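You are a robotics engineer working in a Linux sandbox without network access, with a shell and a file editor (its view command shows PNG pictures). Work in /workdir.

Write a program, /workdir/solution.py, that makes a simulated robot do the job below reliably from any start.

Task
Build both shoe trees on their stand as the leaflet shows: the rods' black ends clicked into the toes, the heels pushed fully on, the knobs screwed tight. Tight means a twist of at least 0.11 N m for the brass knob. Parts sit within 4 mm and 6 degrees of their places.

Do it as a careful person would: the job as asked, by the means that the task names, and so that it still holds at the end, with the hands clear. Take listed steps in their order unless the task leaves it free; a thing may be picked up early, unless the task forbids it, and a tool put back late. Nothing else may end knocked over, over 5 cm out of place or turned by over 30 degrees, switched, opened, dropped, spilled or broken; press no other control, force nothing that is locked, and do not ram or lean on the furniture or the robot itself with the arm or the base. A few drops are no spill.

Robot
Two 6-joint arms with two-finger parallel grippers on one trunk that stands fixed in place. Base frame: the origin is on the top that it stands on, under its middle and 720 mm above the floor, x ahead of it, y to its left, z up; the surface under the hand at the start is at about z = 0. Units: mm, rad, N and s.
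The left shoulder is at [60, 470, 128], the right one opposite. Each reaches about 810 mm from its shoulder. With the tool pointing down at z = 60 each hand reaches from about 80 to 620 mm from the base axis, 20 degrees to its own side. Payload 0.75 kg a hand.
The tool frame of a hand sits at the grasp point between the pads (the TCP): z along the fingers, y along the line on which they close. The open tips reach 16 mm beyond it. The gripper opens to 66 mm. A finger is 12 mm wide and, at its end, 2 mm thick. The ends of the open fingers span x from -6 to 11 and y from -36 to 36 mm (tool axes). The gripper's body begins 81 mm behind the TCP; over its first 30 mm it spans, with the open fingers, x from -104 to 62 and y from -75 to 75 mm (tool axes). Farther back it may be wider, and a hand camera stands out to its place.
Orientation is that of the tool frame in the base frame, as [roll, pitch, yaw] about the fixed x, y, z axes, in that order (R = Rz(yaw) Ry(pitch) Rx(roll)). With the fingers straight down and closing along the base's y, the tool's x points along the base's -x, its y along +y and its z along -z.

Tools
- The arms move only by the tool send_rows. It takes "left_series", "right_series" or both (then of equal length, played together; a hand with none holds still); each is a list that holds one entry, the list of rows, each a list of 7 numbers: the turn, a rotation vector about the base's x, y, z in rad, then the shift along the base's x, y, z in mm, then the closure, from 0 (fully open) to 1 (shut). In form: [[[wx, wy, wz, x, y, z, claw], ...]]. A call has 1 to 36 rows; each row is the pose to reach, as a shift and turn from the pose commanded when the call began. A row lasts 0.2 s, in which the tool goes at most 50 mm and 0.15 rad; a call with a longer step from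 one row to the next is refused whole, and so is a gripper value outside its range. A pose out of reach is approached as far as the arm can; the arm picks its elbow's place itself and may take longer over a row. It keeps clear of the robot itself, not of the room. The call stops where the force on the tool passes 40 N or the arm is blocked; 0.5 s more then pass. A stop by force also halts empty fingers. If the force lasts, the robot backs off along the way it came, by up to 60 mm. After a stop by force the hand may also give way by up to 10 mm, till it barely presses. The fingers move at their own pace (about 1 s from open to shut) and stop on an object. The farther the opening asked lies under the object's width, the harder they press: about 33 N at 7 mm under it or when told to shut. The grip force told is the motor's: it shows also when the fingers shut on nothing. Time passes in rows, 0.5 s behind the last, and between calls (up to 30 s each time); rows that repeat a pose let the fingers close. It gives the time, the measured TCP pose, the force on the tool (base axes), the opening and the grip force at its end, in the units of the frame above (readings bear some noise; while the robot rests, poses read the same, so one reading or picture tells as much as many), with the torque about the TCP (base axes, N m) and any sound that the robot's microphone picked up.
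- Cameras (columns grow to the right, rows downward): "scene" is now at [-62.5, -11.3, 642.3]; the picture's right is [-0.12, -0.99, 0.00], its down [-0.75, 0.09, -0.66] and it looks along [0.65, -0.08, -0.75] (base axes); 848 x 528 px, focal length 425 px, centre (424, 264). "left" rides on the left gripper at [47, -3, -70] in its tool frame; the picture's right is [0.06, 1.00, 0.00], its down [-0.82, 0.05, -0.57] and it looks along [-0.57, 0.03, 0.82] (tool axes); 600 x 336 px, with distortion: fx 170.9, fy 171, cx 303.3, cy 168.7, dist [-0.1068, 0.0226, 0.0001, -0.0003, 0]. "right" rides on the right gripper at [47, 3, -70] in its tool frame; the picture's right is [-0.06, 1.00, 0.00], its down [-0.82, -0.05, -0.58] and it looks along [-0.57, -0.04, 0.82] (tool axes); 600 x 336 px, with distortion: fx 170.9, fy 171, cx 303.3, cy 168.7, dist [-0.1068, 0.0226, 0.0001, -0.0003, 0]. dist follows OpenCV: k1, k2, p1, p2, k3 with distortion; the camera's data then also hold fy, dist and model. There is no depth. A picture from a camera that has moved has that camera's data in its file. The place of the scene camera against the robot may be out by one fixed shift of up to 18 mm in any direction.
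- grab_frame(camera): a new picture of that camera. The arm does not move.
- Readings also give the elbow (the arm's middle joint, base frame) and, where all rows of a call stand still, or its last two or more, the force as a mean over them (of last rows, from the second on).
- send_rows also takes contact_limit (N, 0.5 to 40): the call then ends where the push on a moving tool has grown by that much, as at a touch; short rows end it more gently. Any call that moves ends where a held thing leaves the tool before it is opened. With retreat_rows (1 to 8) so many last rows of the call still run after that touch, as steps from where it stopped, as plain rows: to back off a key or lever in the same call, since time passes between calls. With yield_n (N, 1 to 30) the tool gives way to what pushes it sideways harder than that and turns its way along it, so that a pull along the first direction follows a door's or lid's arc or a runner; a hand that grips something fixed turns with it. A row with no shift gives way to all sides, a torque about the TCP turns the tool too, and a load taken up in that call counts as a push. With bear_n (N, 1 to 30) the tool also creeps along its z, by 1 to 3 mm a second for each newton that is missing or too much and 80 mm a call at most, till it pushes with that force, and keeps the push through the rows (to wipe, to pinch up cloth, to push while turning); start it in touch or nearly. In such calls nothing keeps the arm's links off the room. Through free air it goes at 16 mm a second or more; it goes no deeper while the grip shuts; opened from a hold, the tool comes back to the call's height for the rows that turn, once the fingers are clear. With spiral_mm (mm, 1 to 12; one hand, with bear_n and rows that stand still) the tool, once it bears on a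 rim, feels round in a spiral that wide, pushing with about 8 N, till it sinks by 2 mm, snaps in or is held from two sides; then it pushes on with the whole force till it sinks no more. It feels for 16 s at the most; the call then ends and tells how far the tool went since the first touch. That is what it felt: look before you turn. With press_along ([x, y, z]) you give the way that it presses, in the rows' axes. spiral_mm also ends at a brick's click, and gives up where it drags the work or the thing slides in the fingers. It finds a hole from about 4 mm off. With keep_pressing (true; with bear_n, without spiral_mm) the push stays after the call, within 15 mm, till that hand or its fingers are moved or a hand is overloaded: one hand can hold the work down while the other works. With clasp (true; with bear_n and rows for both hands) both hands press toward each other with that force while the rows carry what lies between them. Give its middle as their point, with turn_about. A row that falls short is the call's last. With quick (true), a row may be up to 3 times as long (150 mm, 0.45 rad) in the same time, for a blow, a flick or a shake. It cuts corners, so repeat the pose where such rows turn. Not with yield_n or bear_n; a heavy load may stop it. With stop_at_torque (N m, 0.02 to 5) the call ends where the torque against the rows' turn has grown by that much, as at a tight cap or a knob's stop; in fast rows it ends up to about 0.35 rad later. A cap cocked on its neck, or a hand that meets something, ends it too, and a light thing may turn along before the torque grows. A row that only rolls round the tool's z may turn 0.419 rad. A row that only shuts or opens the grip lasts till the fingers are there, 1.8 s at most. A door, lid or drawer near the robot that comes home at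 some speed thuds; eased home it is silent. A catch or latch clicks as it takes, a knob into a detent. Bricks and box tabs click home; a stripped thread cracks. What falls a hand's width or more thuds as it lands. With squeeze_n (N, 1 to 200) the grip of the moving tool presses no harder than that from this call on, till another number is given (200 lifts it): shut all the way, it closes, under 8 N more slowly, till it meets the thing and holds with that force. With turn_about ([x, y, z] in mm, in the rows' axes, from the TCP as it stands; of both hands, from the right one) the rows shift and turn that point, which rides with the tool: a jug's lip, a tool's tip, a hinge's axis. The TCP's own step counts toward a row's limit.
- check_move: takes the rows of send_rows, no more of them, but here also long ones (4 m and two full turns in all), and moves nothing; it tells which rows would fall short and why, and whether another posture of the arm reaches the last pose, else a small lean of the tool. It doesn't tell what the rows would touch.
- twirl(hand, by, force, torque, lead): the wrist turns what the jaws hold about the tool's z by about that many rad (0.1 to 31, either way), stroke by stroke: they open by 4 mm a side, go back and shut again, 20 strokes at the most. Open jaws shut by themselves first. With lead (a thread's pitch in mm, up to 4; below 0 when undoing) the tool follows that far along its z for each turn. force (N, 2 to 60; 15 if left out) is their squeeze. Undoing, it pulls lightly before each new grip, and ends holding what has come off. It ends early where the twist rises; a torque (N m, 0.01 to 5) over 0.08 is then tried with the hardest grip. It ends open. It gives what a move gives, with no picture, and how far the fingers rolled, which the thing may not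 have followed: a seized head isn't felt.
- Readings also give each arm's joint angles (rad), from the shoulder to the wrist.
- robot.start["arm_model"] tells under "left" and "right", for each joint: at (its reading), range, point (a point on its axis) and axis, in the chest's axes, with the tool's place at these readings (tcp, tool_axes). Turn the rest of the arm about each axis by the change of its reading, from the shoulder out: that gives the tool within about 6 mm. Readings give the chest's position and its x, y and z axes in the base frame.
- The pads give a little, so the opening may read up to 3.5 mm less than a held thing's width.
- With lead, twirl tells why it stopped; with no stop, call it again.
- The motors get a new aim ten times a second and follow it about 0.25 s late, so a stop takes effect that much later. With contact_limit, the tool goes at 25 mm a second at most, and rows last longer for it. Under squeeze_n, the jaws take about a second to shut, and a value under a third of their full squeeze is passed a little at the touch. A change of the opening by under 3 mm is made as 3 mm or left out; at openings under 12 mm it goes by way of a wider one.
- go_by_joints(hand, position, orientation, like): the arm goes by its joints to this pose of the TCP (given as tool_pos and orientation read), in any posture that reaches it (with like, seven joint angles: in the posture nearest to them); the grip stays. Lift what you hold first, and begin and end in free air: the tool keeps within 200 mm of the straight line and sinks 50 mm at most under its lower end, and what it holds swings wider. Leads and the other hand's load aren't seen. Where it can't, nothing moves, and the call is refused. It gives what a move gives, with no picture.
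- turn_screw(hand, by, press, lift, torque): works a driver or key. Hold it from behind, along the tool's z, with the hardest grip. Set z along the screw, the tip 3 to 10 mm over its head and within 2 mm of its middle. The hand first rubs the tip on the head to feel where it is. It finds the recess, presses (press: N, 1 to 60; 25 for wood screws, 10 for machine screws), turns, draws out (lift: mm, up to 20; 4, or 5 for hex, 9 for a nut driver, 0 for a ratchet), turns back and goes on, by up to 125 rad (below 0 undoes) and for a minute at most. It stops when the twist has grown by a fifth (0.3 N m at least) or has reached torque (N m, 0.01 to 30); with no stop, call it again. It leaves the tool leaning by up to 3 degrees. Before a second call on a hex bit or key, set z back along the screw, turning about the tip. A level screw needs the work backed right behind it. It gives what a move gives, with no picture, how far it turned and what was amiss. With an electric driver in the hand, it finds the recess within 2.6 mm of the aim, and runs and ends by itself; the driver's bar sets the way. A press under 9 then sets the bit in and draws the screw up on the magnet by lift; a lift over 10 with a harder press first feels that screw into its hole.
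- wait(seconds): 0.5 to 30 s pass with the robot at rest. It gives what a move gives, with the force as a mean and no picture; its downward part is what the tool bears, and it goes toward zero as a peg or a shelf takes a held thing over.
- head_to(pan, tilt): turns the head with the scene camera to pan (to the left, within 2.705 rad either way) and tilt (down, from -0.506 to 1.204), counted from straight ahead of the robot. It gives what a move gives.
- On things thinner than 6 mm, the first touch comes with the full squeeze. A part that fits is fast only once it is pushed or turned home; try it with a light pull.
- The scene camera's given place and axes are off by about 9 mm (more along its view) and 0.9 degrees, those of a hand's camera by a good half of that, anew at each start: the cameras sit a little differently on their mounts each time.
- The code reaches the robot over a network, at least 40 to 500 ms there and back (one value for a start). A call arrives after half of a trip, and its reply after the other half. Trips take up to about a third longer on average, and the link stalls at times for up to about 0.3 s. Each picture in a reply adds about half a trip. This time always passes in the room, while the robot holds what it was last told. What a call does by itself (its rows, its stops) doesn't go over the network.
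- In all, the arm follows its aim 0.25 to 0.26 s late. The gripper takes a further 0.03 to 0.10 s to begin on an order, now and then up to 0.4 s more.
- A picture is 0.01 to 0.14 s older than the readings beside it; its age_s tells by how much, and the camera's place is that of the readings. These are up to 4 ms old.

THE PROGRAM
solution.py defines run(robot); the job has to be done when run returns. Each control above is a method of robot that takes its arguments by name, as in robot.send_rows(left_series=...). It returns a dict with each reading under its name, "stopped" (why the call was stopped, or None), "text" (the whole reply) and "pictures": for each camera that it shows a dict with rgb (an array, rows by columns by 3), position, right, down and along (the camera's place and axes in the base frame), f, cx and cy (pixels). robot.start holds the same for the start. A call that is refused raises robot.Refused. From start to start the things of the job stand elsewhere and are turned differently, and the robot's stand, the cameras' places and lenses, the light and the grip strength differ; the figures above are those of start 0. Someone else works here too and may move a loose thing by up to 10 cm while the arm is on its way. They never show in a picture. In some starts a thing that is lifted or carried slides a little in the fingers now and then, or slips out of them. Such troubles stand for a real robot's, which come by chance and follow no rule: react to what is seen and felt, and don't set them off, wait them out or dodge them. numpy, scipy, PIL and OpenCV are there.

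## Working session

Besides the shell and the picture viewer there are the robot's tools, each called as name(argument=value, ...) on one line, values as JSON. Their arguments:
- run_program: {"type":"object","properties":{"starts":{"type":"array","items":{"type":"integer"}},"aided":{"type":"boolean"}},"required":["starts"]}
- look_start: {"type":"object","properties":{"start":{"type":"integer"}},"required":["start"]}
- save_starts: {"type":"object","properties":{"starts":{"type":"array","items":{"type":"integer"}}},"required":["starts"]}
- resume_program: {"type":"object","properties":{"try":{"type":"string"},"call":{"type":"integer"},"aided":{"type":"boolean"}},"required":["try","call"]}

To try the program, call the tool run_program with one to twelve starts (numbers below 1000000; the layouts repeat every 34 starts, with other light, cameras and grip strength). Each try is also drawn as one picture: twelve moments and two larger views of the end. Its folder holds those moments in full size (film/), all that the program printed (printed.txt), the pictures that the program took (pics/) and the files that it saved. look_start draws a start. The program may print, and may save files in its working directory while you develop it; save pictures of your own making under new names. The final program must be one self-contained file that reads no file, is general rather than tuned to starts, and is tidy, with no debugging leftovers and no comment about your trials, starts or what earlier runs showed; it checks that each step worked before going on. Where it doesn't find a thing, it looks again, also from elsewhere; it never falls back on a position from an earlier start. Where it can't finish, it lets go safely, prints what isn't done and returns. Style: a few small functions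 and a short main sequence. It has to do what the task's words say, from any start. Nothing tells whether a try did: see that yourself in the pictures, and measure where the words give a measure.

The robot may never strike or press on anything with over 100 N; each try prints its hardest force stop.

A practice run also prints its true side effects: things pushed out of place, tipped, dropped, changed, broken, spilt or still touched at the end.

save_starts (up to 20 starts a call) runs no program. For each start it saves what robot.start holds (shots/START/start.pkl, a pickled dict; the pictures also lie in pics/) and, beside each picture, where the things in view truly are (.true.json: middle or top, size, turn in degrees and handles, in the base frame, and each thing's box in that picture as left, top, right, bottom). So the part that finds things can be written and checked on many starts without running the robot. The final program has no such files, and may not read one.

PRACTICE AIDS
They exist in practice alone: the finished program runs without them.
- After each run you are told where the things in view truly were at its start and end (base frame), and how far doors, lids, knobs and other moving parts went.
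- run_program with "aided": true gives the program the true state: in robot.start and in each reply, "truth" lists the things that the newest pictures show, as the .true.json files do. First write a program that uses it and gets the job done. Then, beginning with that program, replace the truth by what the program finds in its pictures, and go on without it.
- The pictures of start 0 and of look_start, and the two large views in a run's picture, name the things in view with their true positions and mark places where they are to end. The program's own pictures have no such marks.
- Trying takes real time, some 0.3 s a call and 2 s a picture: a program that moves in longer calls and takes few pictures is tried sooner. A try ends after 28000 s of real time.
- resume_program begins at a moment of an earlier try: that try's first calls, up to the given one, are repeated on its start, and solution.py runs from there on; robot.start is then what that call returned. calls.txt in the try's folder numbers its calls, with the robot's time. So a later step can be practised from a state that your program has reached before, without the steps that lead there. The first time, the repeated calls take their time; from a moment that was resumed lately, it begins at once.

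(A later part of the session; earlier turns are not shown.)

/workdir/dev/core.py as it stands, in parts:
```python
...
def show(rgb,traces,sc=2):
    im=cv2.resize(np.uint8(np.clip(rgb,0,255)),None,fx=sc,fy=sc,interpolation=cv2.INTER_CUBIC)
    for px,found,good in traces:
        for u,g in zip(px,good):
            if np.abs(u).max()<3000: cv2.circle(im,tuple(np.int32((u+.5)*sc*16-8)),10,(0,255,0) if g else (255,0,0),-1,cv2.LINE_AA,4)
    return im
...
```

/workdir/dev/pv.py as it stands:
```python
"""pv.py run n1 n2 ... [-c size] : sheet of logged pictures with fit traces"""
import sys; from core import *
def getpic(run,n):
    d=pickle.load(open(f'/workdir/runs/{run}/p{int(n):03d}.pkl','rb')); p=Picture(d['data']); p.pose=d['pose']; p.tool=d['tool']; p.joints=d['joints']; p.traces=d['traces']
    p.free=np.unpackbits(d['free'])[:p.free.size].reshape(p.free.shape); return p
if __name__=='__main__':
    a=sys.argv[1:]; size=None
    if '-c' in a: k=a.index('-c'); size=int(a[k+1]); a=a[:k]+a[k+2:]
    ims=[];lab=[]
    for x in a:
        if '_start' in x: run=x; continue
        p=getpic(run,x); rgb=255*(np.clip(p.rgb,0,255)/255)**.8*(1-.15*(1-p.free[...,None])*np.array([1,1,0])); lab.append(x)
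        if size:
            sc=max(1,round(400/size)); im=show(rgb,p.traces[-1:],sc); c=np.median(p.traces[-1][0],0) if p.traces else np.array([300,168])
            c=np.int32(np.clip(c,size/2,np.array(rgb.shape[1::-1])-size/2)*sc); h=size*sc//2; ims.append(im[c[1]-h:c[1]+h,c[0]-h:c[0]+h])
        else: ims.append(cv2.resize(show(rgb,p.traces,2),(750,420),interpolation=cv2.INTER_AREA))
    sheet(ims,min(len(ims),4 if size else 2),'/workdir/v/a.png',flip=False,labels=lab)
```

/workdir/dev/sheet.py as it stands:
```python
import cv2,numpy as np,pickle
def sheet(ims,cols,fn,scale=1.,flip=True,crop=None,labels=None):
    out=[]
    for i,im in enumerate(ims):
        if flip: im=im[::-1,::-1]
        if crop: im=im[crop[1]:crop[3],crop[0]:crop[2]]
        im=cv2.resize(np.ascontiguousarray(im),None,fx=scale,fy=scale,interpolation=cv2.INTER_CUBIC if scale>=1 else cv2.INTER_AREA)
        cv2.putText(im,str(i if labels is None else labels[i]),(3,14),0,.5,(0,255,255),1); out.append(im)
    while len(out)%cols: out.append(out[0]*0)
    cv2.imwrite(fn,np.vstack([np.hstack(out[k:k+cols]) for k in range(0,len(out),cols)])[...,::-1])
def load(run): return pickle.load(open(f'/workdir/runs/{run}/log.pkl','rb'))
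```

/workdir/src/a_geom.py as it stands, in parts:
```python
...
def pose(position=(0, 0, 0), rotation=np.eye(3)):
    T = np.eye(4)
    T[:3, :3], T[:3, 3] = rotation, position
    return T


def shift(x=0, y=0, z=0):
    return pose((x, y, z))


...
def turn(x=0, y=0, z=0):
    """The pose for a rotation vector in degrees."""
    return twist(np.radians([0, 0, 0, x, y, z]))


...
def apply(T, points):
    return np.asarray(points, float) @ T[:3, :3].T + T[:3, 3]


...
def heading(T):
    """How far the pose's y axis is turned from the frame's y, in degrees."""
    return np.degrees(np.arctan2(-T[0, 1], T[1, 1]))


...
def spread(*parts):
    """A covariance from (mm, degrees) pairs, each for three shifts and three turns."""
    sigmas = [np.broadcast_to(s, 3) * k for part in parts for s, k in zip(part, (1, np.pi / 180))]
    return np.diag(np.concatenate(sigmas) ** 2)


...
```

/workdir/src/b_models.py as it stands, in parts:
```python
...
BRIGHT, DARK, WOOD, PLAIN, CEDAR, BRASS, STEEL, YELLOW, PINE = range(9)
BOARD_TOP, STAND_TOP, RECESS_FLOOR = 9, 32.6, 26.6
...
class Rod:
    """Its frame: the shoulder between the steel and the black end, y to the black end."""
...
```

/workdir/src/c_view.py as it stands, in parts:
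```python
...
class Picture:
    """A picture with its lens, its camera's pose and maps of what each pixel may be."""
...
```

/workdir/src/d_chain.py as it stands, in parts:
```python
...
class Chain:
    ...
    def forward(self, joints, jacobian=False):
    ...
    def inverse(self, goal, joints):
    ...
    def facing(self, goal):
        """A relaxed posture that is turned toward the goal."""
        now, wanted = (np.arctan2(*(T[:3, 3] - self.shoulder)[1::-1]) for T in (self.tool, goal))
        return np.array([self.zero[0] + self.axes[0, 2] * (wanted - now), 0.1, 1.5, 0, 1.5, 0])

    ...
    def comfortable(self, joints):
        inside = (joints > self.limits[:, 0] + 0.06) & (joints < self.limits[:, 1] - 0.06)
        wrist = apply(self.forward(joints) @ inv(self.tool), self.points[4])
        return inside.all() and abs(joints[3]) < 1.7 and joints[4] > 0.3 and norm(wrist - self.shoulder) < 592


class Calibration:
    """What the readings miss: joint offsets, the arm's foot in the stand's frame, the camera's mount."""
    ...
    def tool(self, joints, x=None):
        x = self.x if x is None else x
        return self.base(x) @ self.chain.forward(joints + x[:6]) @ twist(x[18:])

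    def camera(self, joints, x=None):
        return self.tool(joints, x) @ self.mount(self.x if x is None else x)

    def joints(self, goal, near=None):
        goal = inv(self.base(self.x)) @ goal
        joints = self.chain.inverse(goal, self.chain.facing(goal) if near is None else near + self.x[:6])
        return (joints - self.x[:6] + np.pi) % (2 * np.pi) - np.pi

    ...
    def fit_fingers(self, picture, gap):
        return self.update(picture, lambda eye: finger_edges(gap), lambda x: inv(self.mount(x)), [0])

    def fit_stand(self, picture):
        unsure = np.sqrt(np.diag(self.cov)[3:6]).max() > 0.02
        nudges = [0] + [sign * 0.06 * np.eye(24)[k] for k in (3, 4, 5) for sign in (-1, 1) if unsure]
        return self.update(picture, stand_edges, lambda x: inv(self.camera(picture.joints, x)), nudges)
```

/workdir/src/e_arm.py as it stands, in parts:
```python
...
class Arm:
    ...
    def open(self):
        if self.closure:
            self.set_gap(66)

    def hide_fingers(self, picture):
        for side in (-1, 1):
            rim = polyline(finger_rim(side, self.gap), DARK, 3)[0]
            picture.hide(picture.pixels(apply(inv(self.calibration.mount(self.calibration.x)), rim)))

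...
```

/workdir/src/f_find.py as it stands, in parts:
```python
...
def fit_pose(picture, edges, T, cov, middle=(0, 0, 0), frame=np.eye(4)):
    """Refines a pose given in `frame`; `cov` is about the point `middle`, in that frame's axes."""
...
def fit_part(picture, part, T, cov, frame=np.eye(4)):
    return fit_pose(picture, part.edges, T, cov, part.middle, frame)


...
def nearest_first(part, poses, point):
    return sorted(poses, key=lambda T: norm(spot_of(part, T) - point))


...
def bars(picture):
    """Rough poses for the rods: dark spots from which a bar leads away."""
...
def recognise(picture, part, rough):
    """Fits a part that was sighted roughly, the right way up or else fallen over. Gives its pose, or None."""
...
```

```bash
cd /workdir; cat > dev/y2.py <<'E'
from pv import *
def crop(p,tr,size=70,sc=5,ch=None):
    c=np.int32(np.median(p.traces[0][0],0)) if p.traces else np.array([300,150])
    rgb=255*(np.clip(p.rgb,0,255)/255)**.7 if ch is None else np.dstack([p.maps[...,ch]*255]*3)
    im=show(rgb,tr,sc); c=np.array([300,125]); h=size*sc//2; c=c*sc
    return im[c[1]-h:c[1]+h,c[0]-h:c[0]+h]
if __name__=='__main__':
    run=sys.argv[1]; ims=[]
    ps=[getpic(run,n) for n in sys.argv[2:]]
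    ims=[crop(p,[]) for p in ps]+[crop(p,[],ch=WOOD) for p in ps]+[crop(p,p.traces[-2:]) for p in ps]
    sheet(ims,len(ps),'/workdir/v/a.png',flip=False)
E
cd dev; python y2.py 031_start4099 42 43 44 45 46
```

```text
(no output)
```

View /workdir/v/a.png

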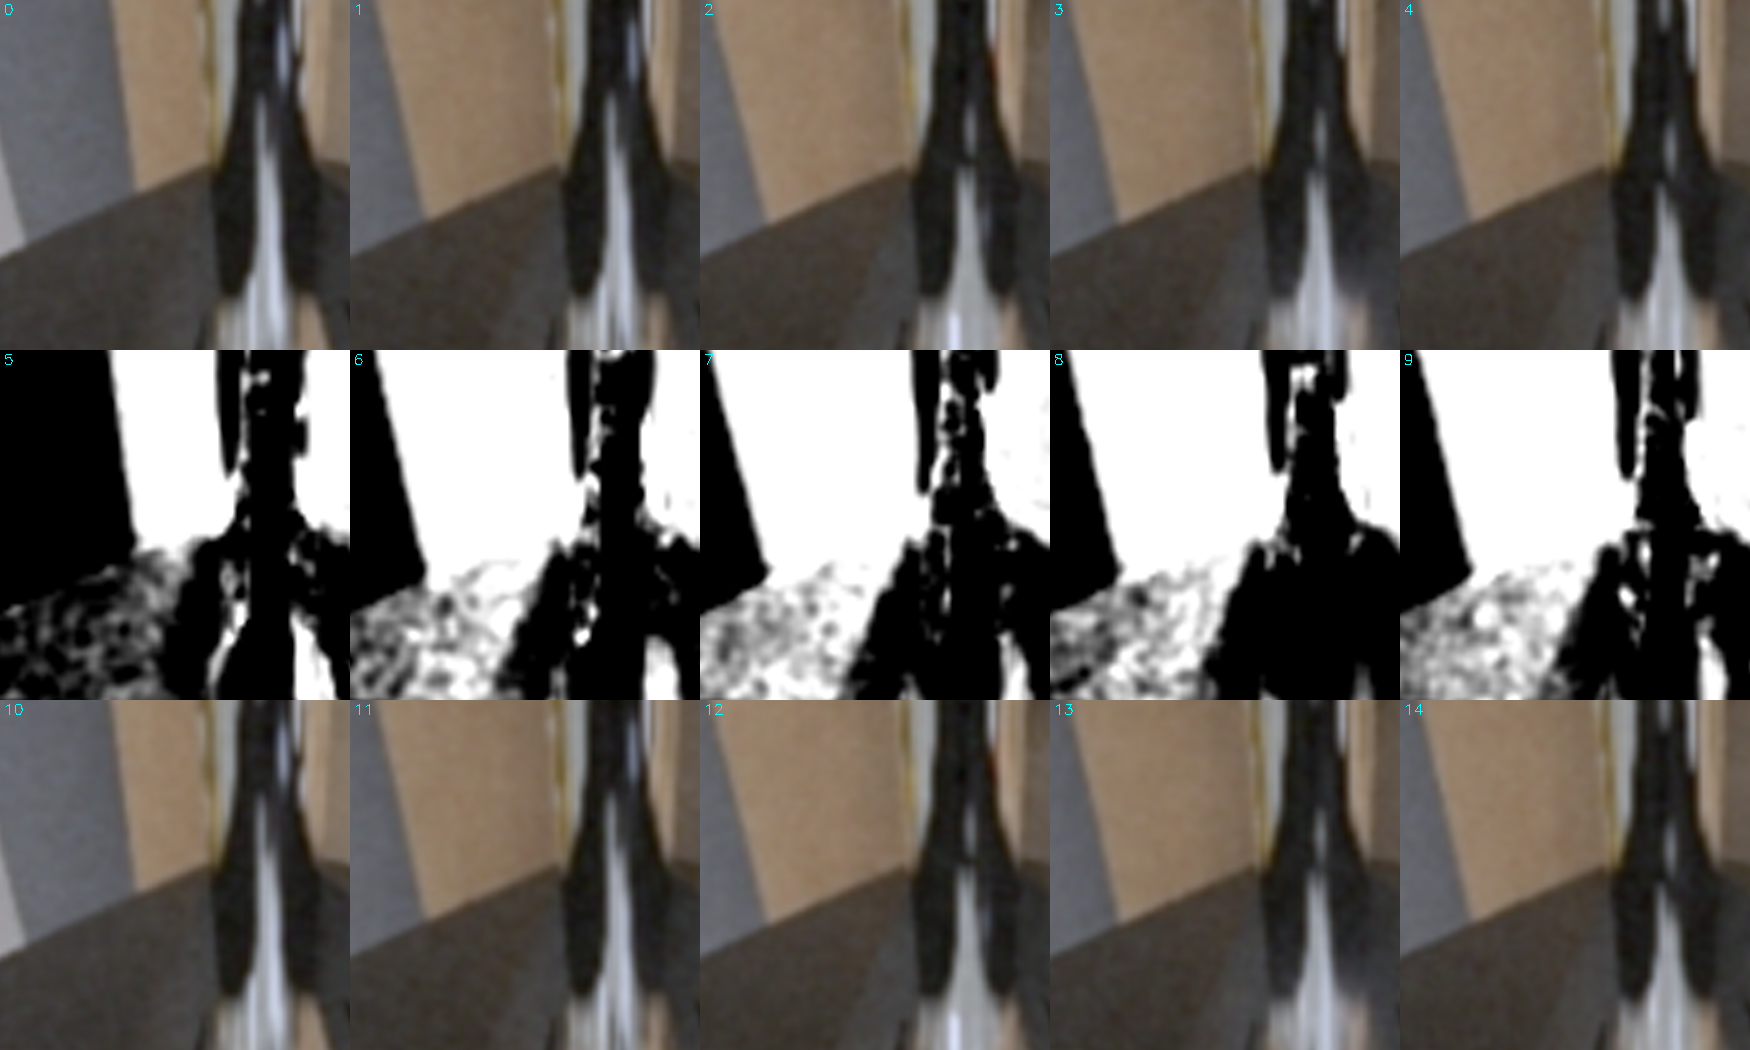

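```bash
cd /workdir/dev; sed -i 's/c=np.array(\[300,125\]);//' y2.py; sed -i 's/p.traces\[0\]\[0\]/p.traces[-1][0]/' y2.py; python y2.py 031_start4099 42 43 44 45 46
```

```text
(no output)
```

View /workdir/v/a.png

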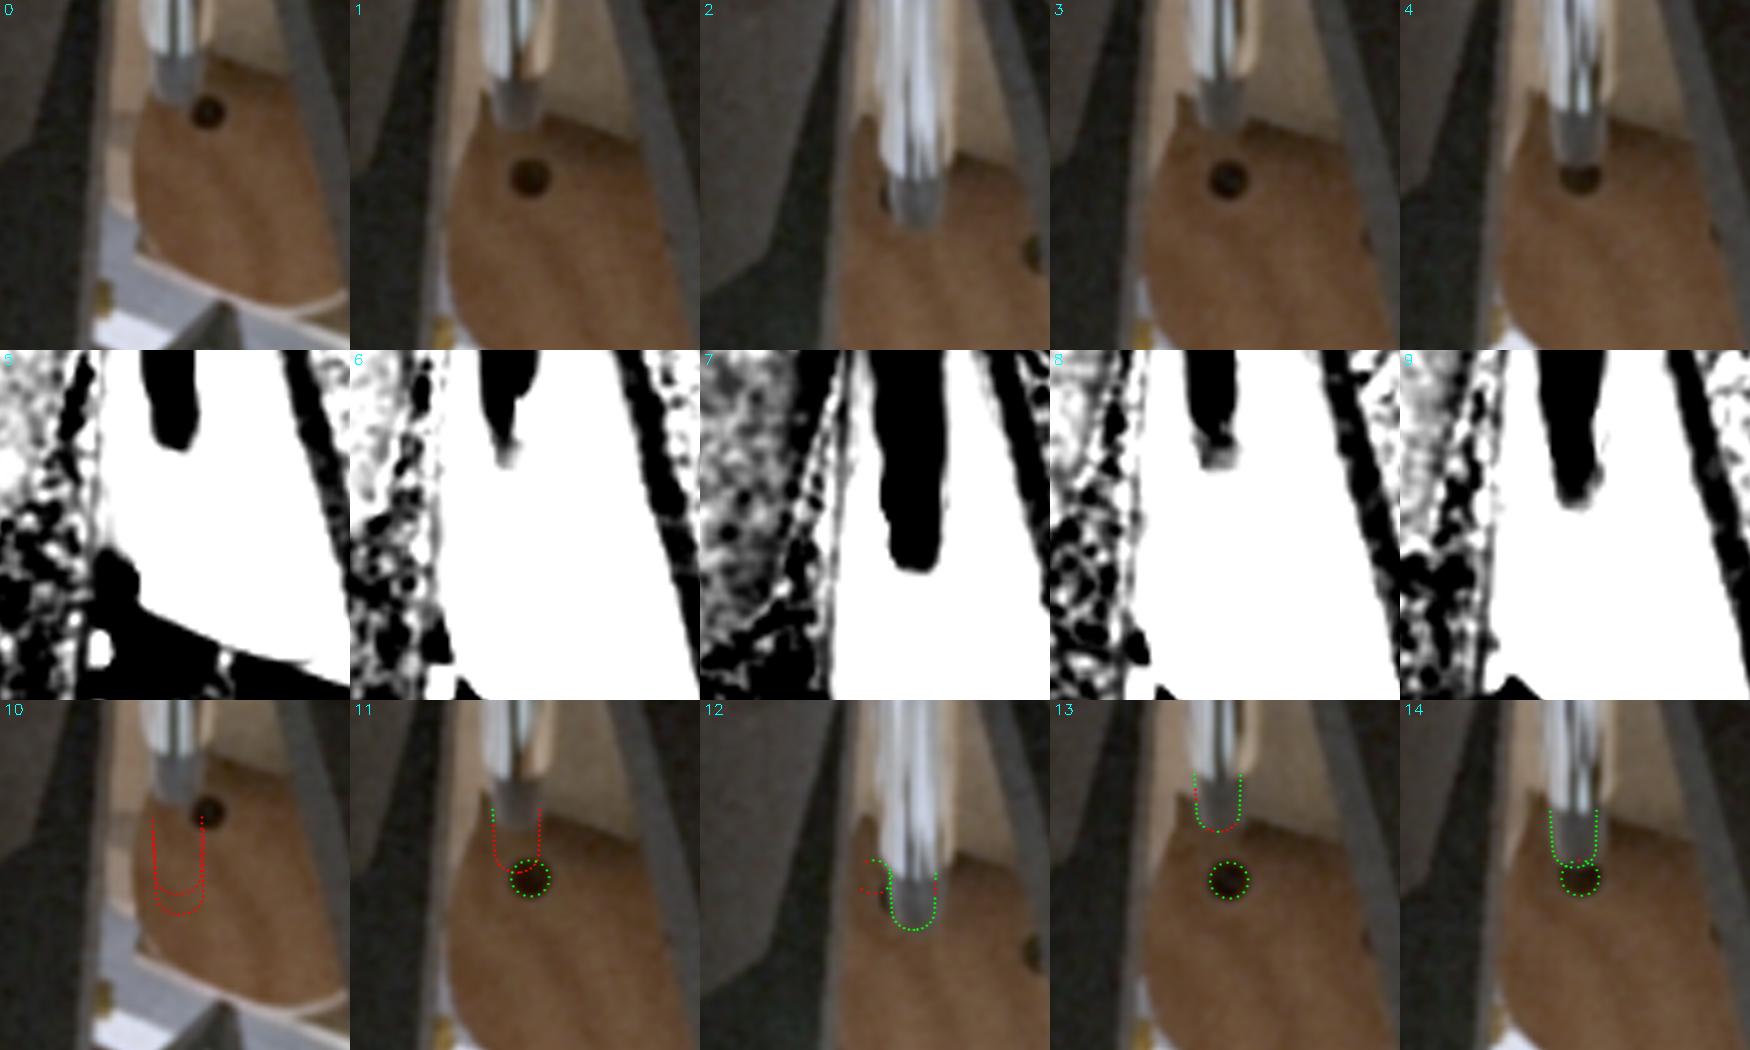

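```bash
cd /workdir; head -3 runs/030_start4099/calls.txt; awk '{c=substr($4,1,1); if($4=="grab_frame"){printf "G "} else printf "%s", c}' runs/030_start4099/calls.txt | cut -c150-1400; echo; grep -n PLAIN src/*.py; ls runs/030_start4099/pics | wc -l
```

```text
1 0.1 s grab_frame
2 2.3 s wait
3 2.4 s grab_frame
wG G cswG cssswG swG ssswG sswG sswG ssssssscsswG scswG ssssssssswG sssssscswG ssssssssswG G csswG cssswG swG ssssswG sswG sssssssswG sssssssswG sssssssswG sssssssswG sssssssswG sswG sssssssswG sssssssswG sssssssswG sssssssswG ssssssssssssssssssssscsswG ssssssssswG G csswG cssswG swG ssssswG sswG sssssssswG sssssssswG sssssssswG sssssssswG sssssssswG sswG sssssssswG sssssssswG sssssssswG sssssssswG ssssssssssssssssssssscsswG ssssssssswG G csswG cssswG swG ssssswG sswG sssssssswG sssssssswG sssssssswG sssssssswG sssssssswG sswG sssssssswG sssssssswG sssssssswG sssssssswG ssssssssssssssssssssscsswG ssssssssswG G csswG cssswG swG ssssswG sswG sssssssswG sssssssswG sssssssswG sssssssswG sssssssssssswG sssssssssssssssscsswG ssssssssswG sssssssssssssssscsswG ssssssssswG ssssssssssssssss

src/b_models.py:6:BRIGHT, DARK, WOOD, PLAIN, CEDAR, BRASS, STEEL, YELLOW, PINE = range(9)
src/b_models.py:183:        return outline(cls.tip, eye, PLAIN, 0.8, cls.steel)
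234
```

```bash
cd /workdir; cat /tmp/w/v1.py; grep -c ' tip Fit' runs/02[468]_start*/log.txt | awk -F: '{s+=$2} END{print s}'; grep -h ' tip Fit' runs/02[468]_start*/log.txt | sed 's/.*Fit(\([0-9.]*\) n\([0-9]*\).*) \[\(.*\)\]/\1 \2 \3/' | awk '{printf "%s n%s z%s; ", $1,$2,$5}' | cut -c1-3000
```

```text
import sys; sys.path.insert(0,'/workdir/dev')
from sheet import *
run=sys.argv[1]; mode=sys.argv[2]
ims=[cv2.imread(f'/workdir/runs/{run}/pics/{n}_right.png')[...,::-1] for n in sys.argv[3:]]
ims=[np.uint8(255*(im/255)**.7) for im in ims]
if mode=='z': sheet(ims,5,'/workdir/v/a.png',3,False,(250,110,360,250),sys.argv[3:])
else: sheet(ims,3,'/workdir/v/a.png',.85,False,None,sys.argv[3:])
342
0.59 n16 z-2.2; 0.93 n25 z-0.3; 0.90 n26 z4.4; 0.87 n26 z3.6; 0.77 n24 z3.1; 0.73 n24 z3.; 0.71 n24 z3.9; 0.97 n33 z-0.2; 0.77 n27 z2.8; 0.89 n33 z4.; 0.97 n36 z3.2; 0.75 n21 z-1.5; 0.71 n20 z-0.1; 0.71 n20 z-1.2; 0.96 n27 z-0.1; 0.69 n18 z-4.8; 0.62 n16 z0.1; 0.71 n20 z4.7; 1.00 n25 z-1.2; 0.92 n24 z-0.2; 0.81 n21 z0.6; 0.88 n23 z0.1; 0.85 n22 z0.7; 0.92 n24 z-0.2; 0.76 n19 z-0.8; 0.84 n21 z0.2; 0.89 n24 z-0.5; 0.81 n21 z-0.1; 0.88 n23 z-0.5; 0.73 n19 z0.1; 0.81 n22 z-0.3; 0.93 n25 z-0.; 0.71 n20 z-0.2; 0.67 n18 z-0.2; 0.59 n17 z3.5; 0.50 n15 z3.7; 0.72 n23 z6.2; 0.66 n21 z4.3; 0.88 n22 z-3.5; 0.92 n23 z-0.3; 1.00 n23 z-8.4; 0.96 n22 z0.; 0.73 n11 z-16.3; 0.80 n16 z0.; 0.85 n17 z1.; 0.95 n20 z2.6; 0.87 n20 z3.6; 0.88 n21 z3.3; 0.92 n23 z0.9; 1.00 n25 z-0.2; 0.85 n23 z-0.3; 0.74 n20 z0.1; 0.88 n22 z-0.3; 0.80 n20 z0.2; 0.83 n19 z-0.4; 0.80 n20 z0.6; 1.00 n25 z-0.; 0.96 n24 z0.1; 0.84 n21 z0.3; 0.80 n20 z0.1; 0.93 n26 z-0.5; 0.86 n24 z-0.4; 0.96 n27 z3.; 0.85 n22 z-0.7; 0.68 n19 z0.3; 0.82 n23 z-0.5; 0.89 n25 z0.; 0.89 n25 z1.3; 0.71 n20 z-0.3; 0.68 n19 z0.; 0.71 n20 z2.; 0.72 n21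 z1.7; 0.92 n24 z0.2; 0.85 n22 z-0.2; 0.92 n24 z0.; 0.70 n19 z0.5; 0.79 n22 z0.5; 0.82 n23 z-0.1; 0.82 n23 z0.8; 0.75 n21 z-0.; 0.81 n21 z-0.8; 0.55 n12 z-7.7; 0.73 n19 z8.8; 0.77 n20 z-0.2; 0.73 n19 z0.1; 0.77 n20 z0.; 0.92 n24 z-0.2; 0.69 n18 z-0.2; 0.85 n22 z0.3; 0.80 n24 z-0.2; 0.31 n9 z-0.9; 0.85 n23 z-4.4; 0.72 n21 z4.4; 0.97 n28 z0.1; 0.90 n26 z-0.1; 0.83 n25 z1.; 0.73 n22 z0.4; 0.87 n26 z0.; 0.71 n22 z2.3; 0.86 n24 z-0.2; 0.58 n15 z-0.7; 0.68 n19 z-0.5; 0.79 n22 z0.1; 0.82 n23 z-0.5; 0.93 n26 z-0.2; 0.82 n23 z-0.2; 0.75 n21 z0.1; 0.93 n25 z0.6; 0.46 n12 z-0.4; 0.71 n20 z0.8; 0.75 n21 z-0.; 0.77 n20 z0.8; 0.62 n16 z-0.; 0.73 n19 z1.1; 0.73 n19 z-0.; 0.82 n23 z1.; 0.68 n19 z0.9; 0.96 n27 z-0.4; 0.71 n20 z-0.5; 0.71 n20 z-0.1; 0.89 n25 z-0.1; 1.00 n28 z0.1; 0.64 n18 z0.1; 0.93 n27 z1.7; 0.79 n22 z0.4; 0.79 n22 z-0.3; 0.82 n23 z2.2; 0.73 n22 z2.2; 0.88 n23 z0.3; 0.73 n19 z0.3; 0.84 n21 z-0.5; 0.81 n21 z0.6; 0.77 n20 z0.6; 0.69 n18 z-0.; 0.64 n16 z0.3; 0.81 n21 z0.2; 0.81 n21 z1.4; 0.96 n23 z0.; 0.71 n17 z0.1; 0.77 n17 z-0.8; 0.83 n19 z1.; 1.00 n25 z0.4; 0.72 n18 z0.; 0.76 n19 z0.6; 0.72 n18 z0.1; 0.96 n25 z-0.3; 0.85 n22 z-0.1; 0.81 n21 z0.; 0.69 n18 z-0.; 0.68 n19 z2.2; 1.00 n21 z-10.8; 0.95 n20 z0.2; 0.77 n20 z0.2; 0.85 n22 z0.1; 0.79 n22 z2.2; 0.76 n22 z4.; 0.88 n23 z-0.3; 0.92 n24 z0.1; 0.73 n19 z0.5; 0.81 n21 z-0.3; 0.81 n21 z0.2; 0.69 n18 z-0.1; 0.75 n21 z0.2; 0.79 n23 z0.2; 0.82 n23 z0.; 0.79 n22 z-0.2; 0.89 n25 z0.1; 0.75 n21 z0.2; 0.79 n22 z0.2; 0.93 n26 z-0.2; 0.68 n19 z0.3; 0.68 n19 z-0.; 0.78 n21 z-0.1; 0.96 n26 z-0.; 0.73 n19 z-0.1; 0.73 n19 z0.1; 0.71 n20 z0.8; 0.96 n26 z-0.2; 0.69 n18 z0.9; 0.68 n19 z0.1; 0.90 n26 z-0.3; 0.79 n23 z0.; 0.69 n20 z0.; 0.83 n24 z-0.1; 0.90 n26 z0.2; 0.83 n24 z0.1; 0.86 n25 z0.3; 0.76 n22 z-0.1; 0.86 n25 z-0.; 0.76 n22 z0.;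 0.76 n22 z-0.3; 0.89 n24 z0.1; 0.76 n19 z-10.1; 0.96 n22 z6.2; 0.90 n26 z-0.8; 0.61 n17 z-3.; 0.76 n22
```

```bash
cd /workdir/dev; cat > y3.py <<'E'
from pv import *
def load_cp(path):
    def build(d):
        o = object.__new__(globals()[d['__']])
        for k, v in d.items(): setattr(o, k, build(v) if isinstance(v, dict) and '__' in v else v)
        return o
    return build(pickle.load(open(path,'rb')))
if __name__=='__main__':
  for path in ['031_start4099/cp_toe.pkl']+[f'028_start{n}/cp_13.pkl' for n in (3083,3088,3071)]:
    b=load_cp('/workdir/runs/'+path); arm=b.right; ch=arm.chain
    print(path,'offsets',arm.calibration.x[:6]*1000, 'shoulder in stand', apply(arm.base,ch.shoulder)); 
    place=shift(65,13.4,46.8)@turn(y=-25)
    for y in -26,-15,-9,0:
        q=arm.calibration.joints(shift(y=y)@place@Rod.grips[0])
        wrist=apply(ch.forward(q)@inv(ch.tool),ch.points[4])
        print(y,q,norm(wrist-ch.shoulder), ch.comfortable(q))
  print(ch.limits, norm(ch.points[2]-ch.points[1]), norm(ch.points[4]-ch.points[2]))
E
python y3.py; cd ..; sed -n 60,102p src/d_chain.py; ls runs/030_start4099/pics | grep png | sed -n 38,75p | tr '\n' ' '; sed -n 165,200p runs/030_start4099/calls.txt | tr '\n' ';'; sed -n 168,186p runs/031_start4099/calls.txt | tr '\n' ';'
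```

```text
031_start4099/cp_toe.pkl offsets [ 0.37  0.72 -7.3  11.69 26.66  9.57] shoulder in stand [-279.86 -495.97  126.81]
-26 [ 0.98  0.49  1.55 -0.34  0.64 -0.45] 472.2424649132437 True
-15 [ 0.99  0.52  1.5  -0.34  0.66 -0.45] 481.2131765197592 True
-9 [ 1.    0.53  1.48 -0.34  0.67 -0.44] 486.1430620927812 True
0 [ 1.01  0.56  1.43 -0.34  0.69 -0.44] 493.58464427521864 True
028_start3083/cp_13.pkl offsets [ -0.23  -1.15   9.16  21.67  14.74 -47.6 ] shoulder in stand [-278.24 -495.46  129.7 ]
-26 [ 0.99  0.5   1.54 -0.35  0.64 -0.39] 473.4914827611705 True
-15 [ 1.    0.53  1.5  -0.35  0.66 -0.38] 482.3910298987626 True
-9 [ 1.01  0.54  1.47 -0.35  0.68 -0.38] 487.2794611572175 True
0 [ 1.02  0.56  1.43 -0.35  0.7  -0.37] 494.65511435867586 True
028_start3088/cp_13.pkl offsets [  0.39   7.69  -0.06 -13.85  38.47  46.63] shoulder in stand [-275.72 -495.26  129.27]
-26 [ 0.97  0.48  1.56 -0.31  0.62 -0.48] 470.28560696515143 True
-15 [ 0.99  0.51  1.51 -0.31  0.64 -0.47] 479.2605031248592 True
-9 [ 0.99  0.53  1.49 -0.31  0.65 -0.47] 484.19112929454553 True
0 [ 1.    0.55  1.44 -0.31  0.67 -0.46] 491.63167043177924 True
028_start3071/cp_13.pkl offsets [  0.76   1.57   0.04  -5.5   14.08 -10.13] shoulder in stand [-280.84 -445.18  129.18]
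-26 [ 0.9   0.38  1.74 -0.3   0.55 -0.49] 433.68888333152273 True
-15 [ 0.92  0.4   1.7  -0.31  0.57 -0.48] 442.1611654081987 True
-9 [ 0.92  0.41  1.68 -0.31  0.58 -0.47] 446.82883528072267 True
0 [ 0.94  0.44  1.64 -0.31  0.6  -0.46] 453.88904786063085 True
[[-3.05  3.05]
 [-1.82  1.22]
 [ 0.03  3.11]
 [-3.05  3.05]
 [-1.83  2.2 ]
 [-3.05  3.05]] 305.83502088544407 300.04534657281386
        self.cov = spread((0.008, 2.2), (18, 1.2), (4, 0.5), (0.3, 0.06))
        self.slack = self.cov[18:, 18:].copy()

    def base(self, x):
        return self.foot_as_told @ twist(x[6:12]) @ shift(*-self.chain.shoulder)

    def mount(self, x):
        return twist(x[12:18] * [1, 1, 1, 0, 0, 0]) @ self.mount_as_told @ twist(x[12:18] * [0, 0, 0, 1, 1, 1])

    def tool(self, joints, x=None):
        x = self.x if x is None else x
        return self.base(x) @ self.chain.forward(joints + x[:6]) @ twist(x[18:])

    def camera(self, joints, x=None):
        return self.tool(joints, x) @ self.mount(self.x if x is None else x)

    def joints(self, goal, near=None):
        goal = inv(self.base(self.x)) @ goal
        joints = self.chain.inverse(goal, self.chain.facing(goal) if near is None else near + self.x[:6])
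        return (joints - self.x[:6] + np.pi) % (2 * np.pi) - np.pi

    def forget_slack(self):
        """The last six numbers are the play of a single pose."""
        self.x[18:], self.cov[18:], self.cov[:, 18:] = 0, 0, 0
        self.cov[18:, 18:] = self.slack

    def update(self, picture, edges, place, nudges):
        """Fits from each of the nudged starts and takes the best fit over if it is good."""
        self.forget_slack()
        fits = [Fit(picture, edges, place, self.x, self.cov, self.x + nudge) for nudge in nudges]
        fit = max(fits, key=lambda fit: fit.count)
        if fit.share > 0.4 and fit.count >= 20:
            self.x, self.cov = fit.x, fit.cov
        self.x[18:] = 0
        return fit

    def fit_fingers(self, picture, gap):
        return self.update(picture, lambda eye: finger_edges(gap), lambda x: inv(self.mount(x)), [0])

    def fit_stand(self, picture):
        unsure = np.sqrt(np.diag(self.cov)[3:6]).max() > 0.02
        nudges = [0] + [sign * 0.06 * np.eye(24)[k] for k in (3, 4, 5) for sign in (-1, 1) if unsure]
        return self.update(picture, stand_edges, lambda x: inv(self.camera(picture.joints, x)), nudges)
149_left.png 156_left.png 159_left.png 164_left.png 169_left.png 173_left.png 186_left.png 192_right.png 204_right.png 216_right.png 228_right.png 229_scene.png 234_right.png 241_right.png 244_right.png 251_right.png 256_right.png 266_right.png 277_right.png 288_right.png 298_right.png 309_right.png 313_right.png 324_right.png 334_right.png 345_right.png 355_right.png 383_right.png 395_right.png 396_scene.png 401_right.png 407_right.png 410_right.png 418_right.png 422_right.png 432_right.png 443_right.png 453_right.png 165 309.7 s send_rows;166 314.1 s send_rows;167 315.5 s send_rows;168 317.2 s send_rows;169 318.8 s send_rows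;170 320.4 s send_rows;171 323.3 s send_rows;172 324.7 s send_rows;173 325.8 s wait;174 325.9 s grab_frame;175 327.7 s send_rows;176 332.8 s send_rows;177 334.6 s send_rows;178 336.8 s send_rows;179 344.8 s send_rows;180 349.0 s send_rows;181 349.1 s check_move;182 353.0 s send_rows;183 354.1 s wait;184 354.2 s grab_frame;185 355.3 s send_rows;186 363.3 s send_rows;187 367.7 s send_rows;188 369.1 s send_rows;189 370.7 s send_rows;190 372.6 s send_rows;191 374.2 s send_rows;192 377.0 s send_rows;193 378.4 s send_rows;194 379.5 s wait;195 379.6 s grab_frame;196 379.9 s grab_frame;197 381.4 s check_move;198 383.1 s send_rows;199 389.0 s send_rows;200 390.1 s wait;168 335.2 s send_rows;169 336.9 s send_rows;170 342.9 s send_rows;171 344.0 s wait;172 344.1 s grab_frame;173 346.4 s send_rows;174 348.0 s send_rows;175 349.1 s wait;176 349.2 s grab_frame;177 352.5 s send_rows;178 353.9 s send_rows;179 356.0 s send_rows;180 357.8 s send_rows;181 359.8 s send_rows;182 361.3 s send_rows;183 362.3 s wait;184 362.4 s grab_frame;185 366.1 s send_rows;186 367.6 s send_rows;
```

```bash
cd /workdir; cat > /tmp/w/v2.py <<'E'
import sys; sys.path.insert(0,'/workdir/dev')
from pv import *
ims=[cv2.imread(f'/workdir/runs/030_start4099/pics/{n}_right.png')[...,::-1] for n in (251,256,266,277,288,422)]
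ims+=[getpic('031_start4099',n).data['rgb'] for n in (42,43,45)]
ims=[cv2.resize(np.uint8(255*(im/255)**.7)[20:260,265:345],None,fx=2.6,fy=3.5,interpolation=cv2.INTER_CUBIC) for im in ims]
sheet(ims,9,'/workdir/v/a.png',flip=False)
E
python /tmp/w/v2.py; sed -n 228,262p runs/030_start4099/calls.txt | awk '{printf "%s %s %s; ",$1,$2,substr($4,1,1)}'; grep -n '' runs/030_start4099/calls.txt | sed -n 1p
```

```text
228 438.8 s; 229 440.2 s; 230 441.2 w; 231 441.3 g; 232 443.2 s; 233 444.6 s; 234 446.6 s; 235 448.3 s; 236 450.1 s; 237 452.3 s; 238 454.3 s; 239 455.8 s; 240 456.8 w; 241 456.9 g; 242 458.8 s; 243 460.4 s; 244 462.2 s; 245 463.9 s; 246 465.7 s; 247 467.9 s; 248 469.9 s; 249 471.4 s; 250 472.4 w; 251 472.5 g; 252 474.4 s; 253 475.9 s; 254 477.9 s; 255 479.3 s; 256 481.1 s; 257 483.4 s; 258 485.4 s; 259 486.8 s; 260 487.9 w; 261 488.0 g; 262 489.9 s; 1:1 0.1 s grab_frameTraceback (most recent call last):
  File "/tmp/w/v2.py", line 4, in <module>
    ims+=[getpic('031_start4099',n).data['rgb'] for n in (42,43,45)]
          ^^^^^^^^^^^^^^^^^^^^^^^^^^^^^^
AttributeError: 'Picture' object has no attribute 'data'
```

View /workdir/v/a.png

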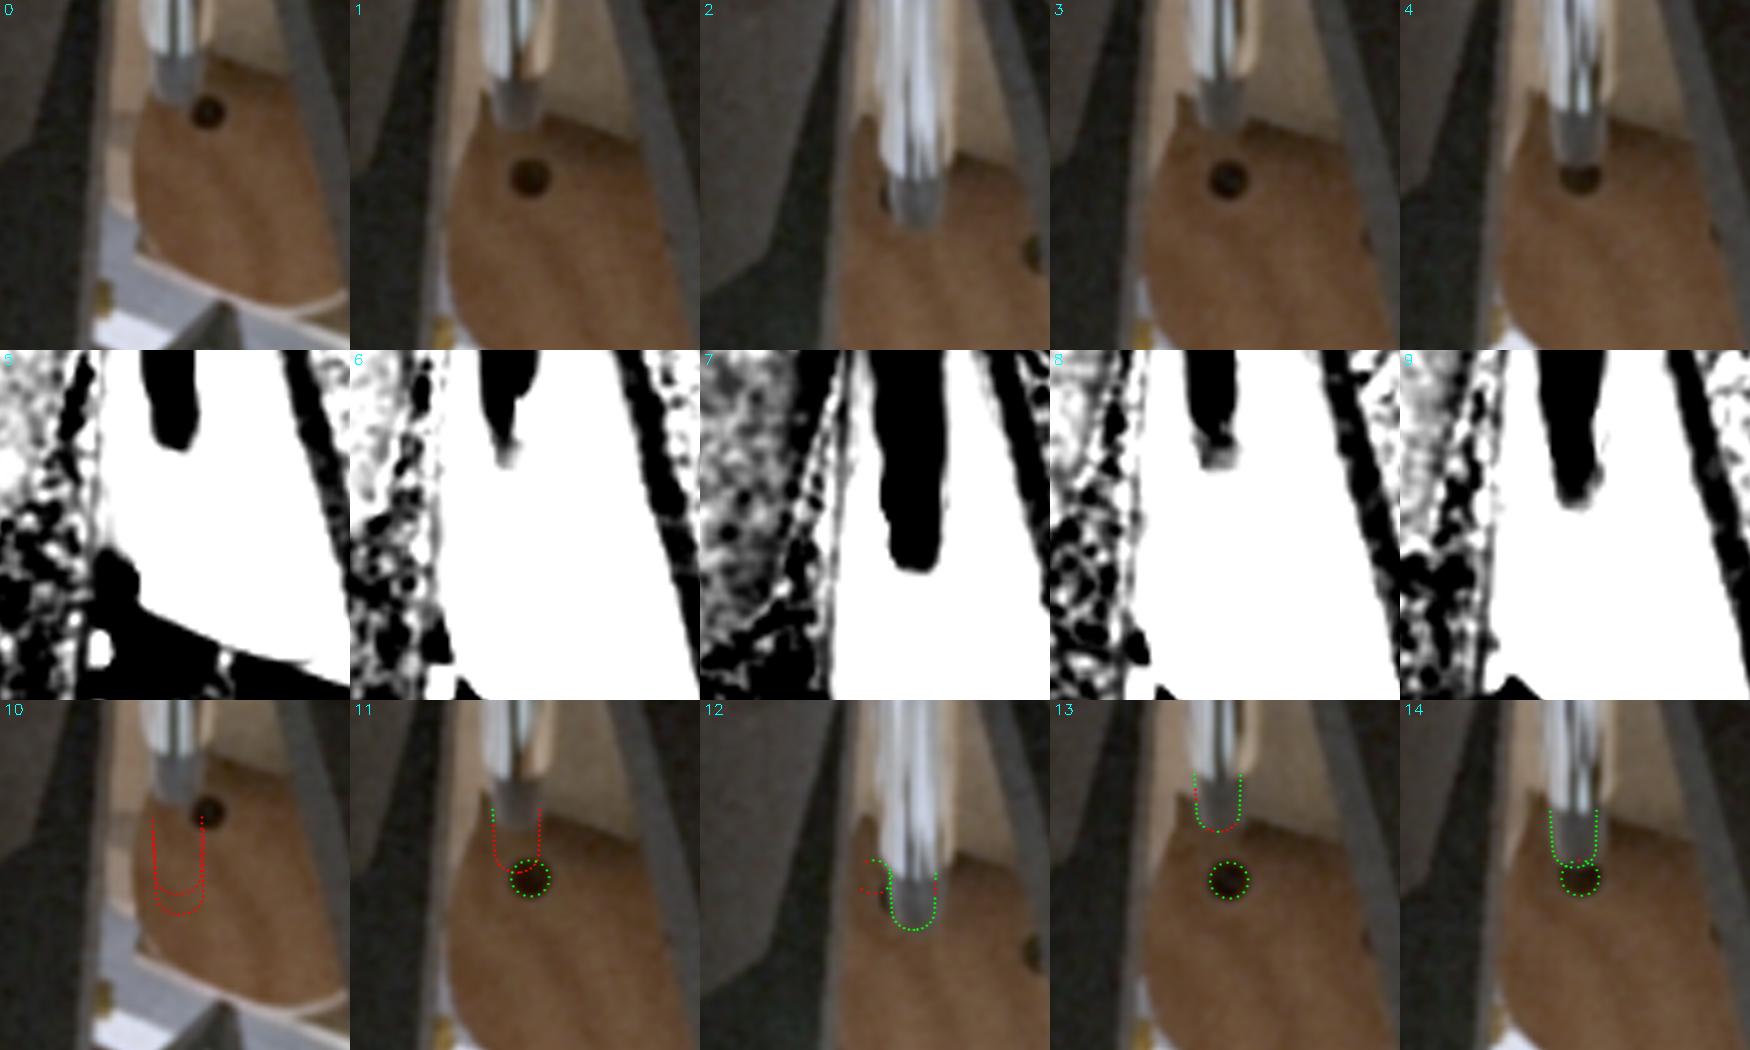

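```bash
cd /workdir; sed -i "s/getpic('031_start4099',n).data\['rgb'\]/np.clip(getpic('031_start4099',n).rgb,0,255)/; s/\[20:260,265:345\],None,fx=2.6,fy=3.5/[0:250,270:340],None,fx=2.8,fy=2.8/" /tmp/w/v2.py; python /tmp/w/v2.py
```

```text
(no output)
```

View /workdir/v/a.png

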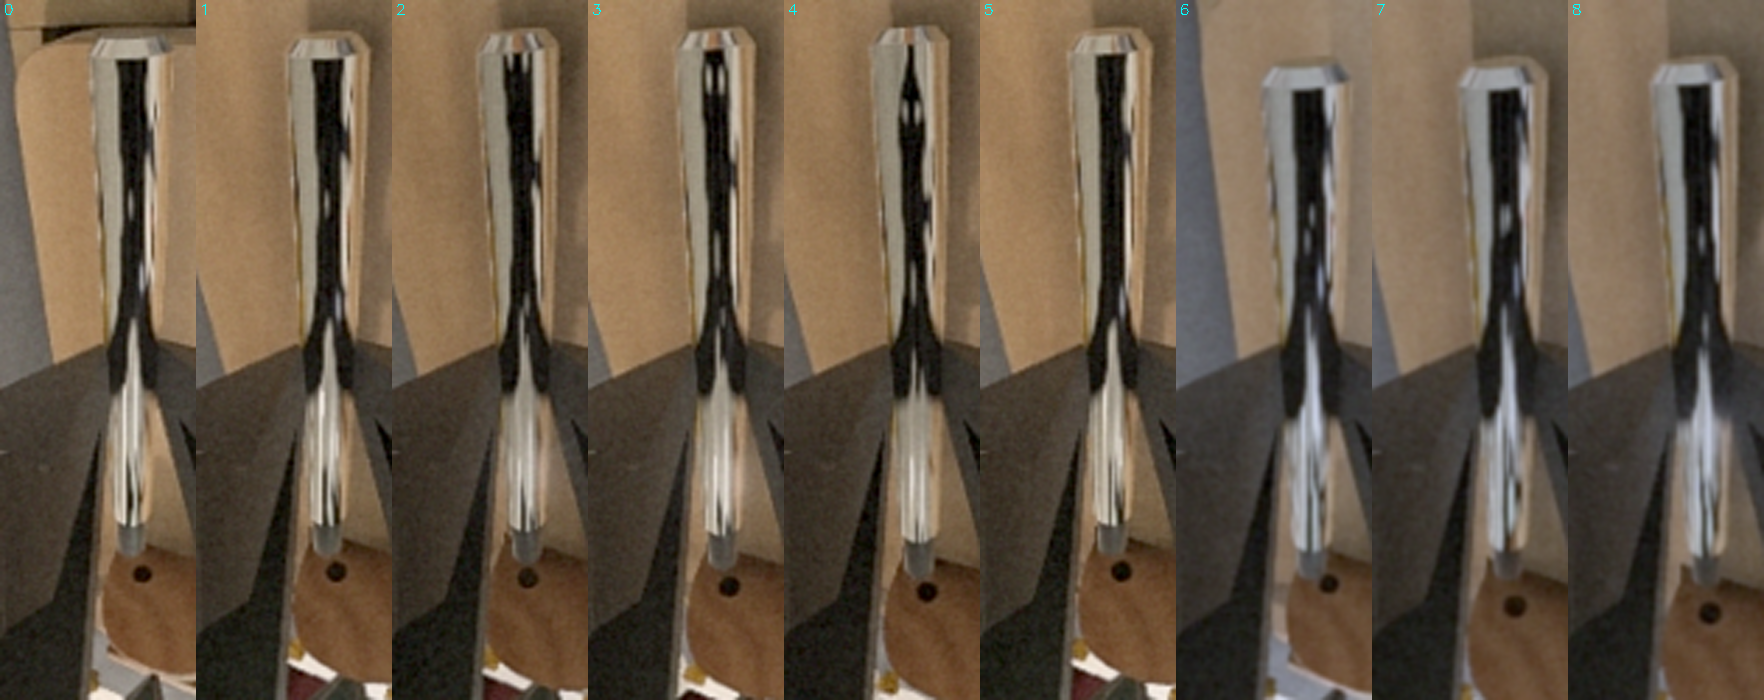

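```bash
cd /workdir/dev; ls ../runs/030_start4099/pics | grep png | head -50 | tr '\n' ' '; cat ../runs/030_start4099/pics/256_right.json | tr -d ' \n' | cut -c1-600; echo; cat > y4.py <<'E'
from y3 import *
import json,os
from PIL import Image
run='/workdir/runs/030_start4099/pics/'
names=sorted(f[:-4] for f in os.listdir(run) if f.endswith('.png'))
def pic(n):
    d=json.load(open(run+n+'.json')); d['rgb']=np.array(Image.open(run+n+'.png').convert('RGB')); return Picture(d)
b=load_cp('/workdir/runs/031_start4099/cp_toe.pkl'); arm=b.right; ch=arm.chain; old=arm.calibration; mount=old.mount_as_told
print('031 x',old.x[:6]*1000,old.x[6:12]*[1,1,1,57,57,57],old.x[12:18]*[1,1,1,57,57,57])
T=fit_stand(pic([n for n in names if 'scene' in n][1])); stand=shift(*T[:2,3])@turn(z=heading(T)); print(stand[:3,3],heading(stand))
cal=arm.calibration=Calibration(ch,mount,stand)
rights=[n for n in names if 'right' in n]; print(rights[:22])
def look(n,gap,masked=True):
    p=pic(n); G=p.pose@inv(mount); q=ch.inverse(G,ch.facing(G)); q=(q+np.pi)%(2*np.pi)-np.pi
    p.joints,p.tool,p.pose=q,cal.tool(q),cal.camera(q); arm.gap=gap
    if masked: arm.hide_fingers(p)
    return p
ps=[]
for n in [n for n in rights if 10<int(n[:3])<135]:
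    p=look(n,66,False)
    if len(ps)<3: f=cal.fit_fingers(p,66); print('fingers',f.share,f.count)
    arm.hide_fingers(p); p.free[cv2.dilate(p.maps[...,CEDAR],np.ones((5,5)))>.7]=0
    f=cal.fit_stand(p); ps.append(p); print(n,round(f.share,2),f.count)
cal.cov*=9; print([round(cal.fit_stand(p).share,2) for p in ps])
print('030 x',cal.x[:6]*1000,cal.x[6:12]*[1,1,1,57,57,57],cal.x[12:18]*[1,1,1,57,57,57])
def sh(f): return round(f.share,2),f.count,f.pose[:3,3].round(1),round(heading(f.pose),1)
E
cat >> y4.py <<'E'
for n in [n for n in rights if 180<int(n[:3])<300]:
    k=int(n[:3]); p=look(n,66 if k<240 else 28 if k<250 else 8.5)
    print(n,'tool',p.tool[:3,3].round(1),'stand',*sh(fit_pose(p,stand_edges,np.eye(4),spread(((6,6,.2),(.05,.05,1))))),'toe',*sh(max((fit_part(p,SeatedToe,shift(50,16+y,RECESS_FLOOR),spread(((2,2,.2),(.2,.2,1)))) for y in(-3,1,6)),key=lambda f:f.count)))
    if 230<k<250:
        r=[recognise(p,Rod,T) for T in nearest_first(Rod,bars(p),(65,-200,0))[:1]]; print('   rod',[T[:3,3].round(1) for T in r if T is not None])
E
python y4.py
```

```text
000_left.png 000_right.png 000_scene.png 001_scene.png 003_left.png 006_right.png 014_left.png 018_left.png 022_left.png 026_left.png 030_left.png 034_left.png 038_left.png 042_left.png 046_left.png 050_left.png 055_right.png 059_right.png 063_right.png 067_right.png 071_right.png 075_right.png 078_right.png 082_right.png 085_right.png 089_right.png 095_left.png 096_scene.png 100_left.png 107_left.png 110_left.png 117_left.png 121_left.png 126_left.png 139_left.png 144_left.png 145_scene.png 149_left.png 156_left.png 159_left.png 164_left.png 169_left.png 173_left.png 186_left.png 192_right.png 204_right.png 216_right.png 228_right.png 229_scene.png 234_right.png {"position":[373.5,-134.2,103.7],"right":[-0.9044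,0.0768,-0.4199],"down":[-0.3157,0.5418,0.7789],"along":[0.2873,0.837,-0.4657],"f":170.9,"cx":303.3,"cy":168.7,"fy":171.0,"dist":[-0.1068,0.0226,0.0001,-0.0003,0],"model":"radial","age_s":0.029}

031 x [ 0.37  0.72 -7.3  11.69 26.66  9.57] [-18.17  -7.47  -1.09   0.04   0.27  -0.63] [-5.92 -8.67 -0.25 -0.85  0.03  0.42]
[326.09  16.48   0.  ] -0.4250028977583096
['000_right', '006_right', '055_right', '059_right', '063_right', '067_right', '071_right', '075_right', '078_right', '082_right', '085_right', '089_right', '192_right', '204_right', '216_right', '228_right', '234_right', '241_right', '244_right', '251_right', '256_right', '266_right']
fingers 0.425 34
055_right 0.95 277
fingers 0.45 36
059_right 0.98 281
fingers 0.35 28
063_right 0.63 123
067_right 0.81 196
071_right 0.96 228
075_right 0.76 258
078_right 0.63 217
082_right 0.56 138
085_right 0.8 187
089_right 0.67 219
[np.float64(0.96), np.float64(0.98), np.float64(0.73), np.float64(0.95), np.float64(0.96), np.float64(0.94), np.float64(0.82), np.float64(0.96), np.float64(0.91), np.float64(0.93)]
030 x [  3.19  28.81 -15.49  10.41  29.76   8.08] [-17.86  -8.86  -4.09   1.04  -0.39  -0.68] [-4.45 -7.11 -3.81 -0.96 -0.01  0.65]
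192_right tool [  -8.3 -104.   175.3] stand 0.9 317 [ 0.1 -0.7  0. ] -0.0 toe 0.91 80 [50.5 14.5 26.6] 0.6
204_right tool [ 42.8 -21.6  71.6] stand 0.74 156 [-1.2 -3.9 -0.4] -0.0 toe 0.82 80 [49.9 10.7 26.2] 0.3
216_right tool [  -9.  -104.5  174.2] stand 0.89 313 [-0.  -0.8  0.1] -0.0 toe 0.9 80 [50.1 13.3 26.6] 0.7
228_right tool [ 43.7 -21.7  74.9] stand 0.78 165 [-1.3 -4.1 -0.4] -0.0 toe 0.85 83 [49.3 10.4 26.2] 0.0
234_right tool [  88.  -251.6  121. ] stand 0.92 67 [-1.4  2.4 -0. ] 0.0 toe 0.0 0 [50.  13.  26.6] -0.0Traceback (most recent call last):
  File "/workdir/dev/y4.py", line 31, in <module>
    r=[recognise(p,Rod,T) for T in nearest_first(Rod,bars(p),(65,-200,0))[:1]]; print('   rod',[T[:3,3].round(1) for T in r if T is not None])
       ~~~~~~~~~^^^^^^^^^
  File "f_find.py", line 161, in recognise
NameError: name 'note' is not defined. Did you mean: 'None'?
```

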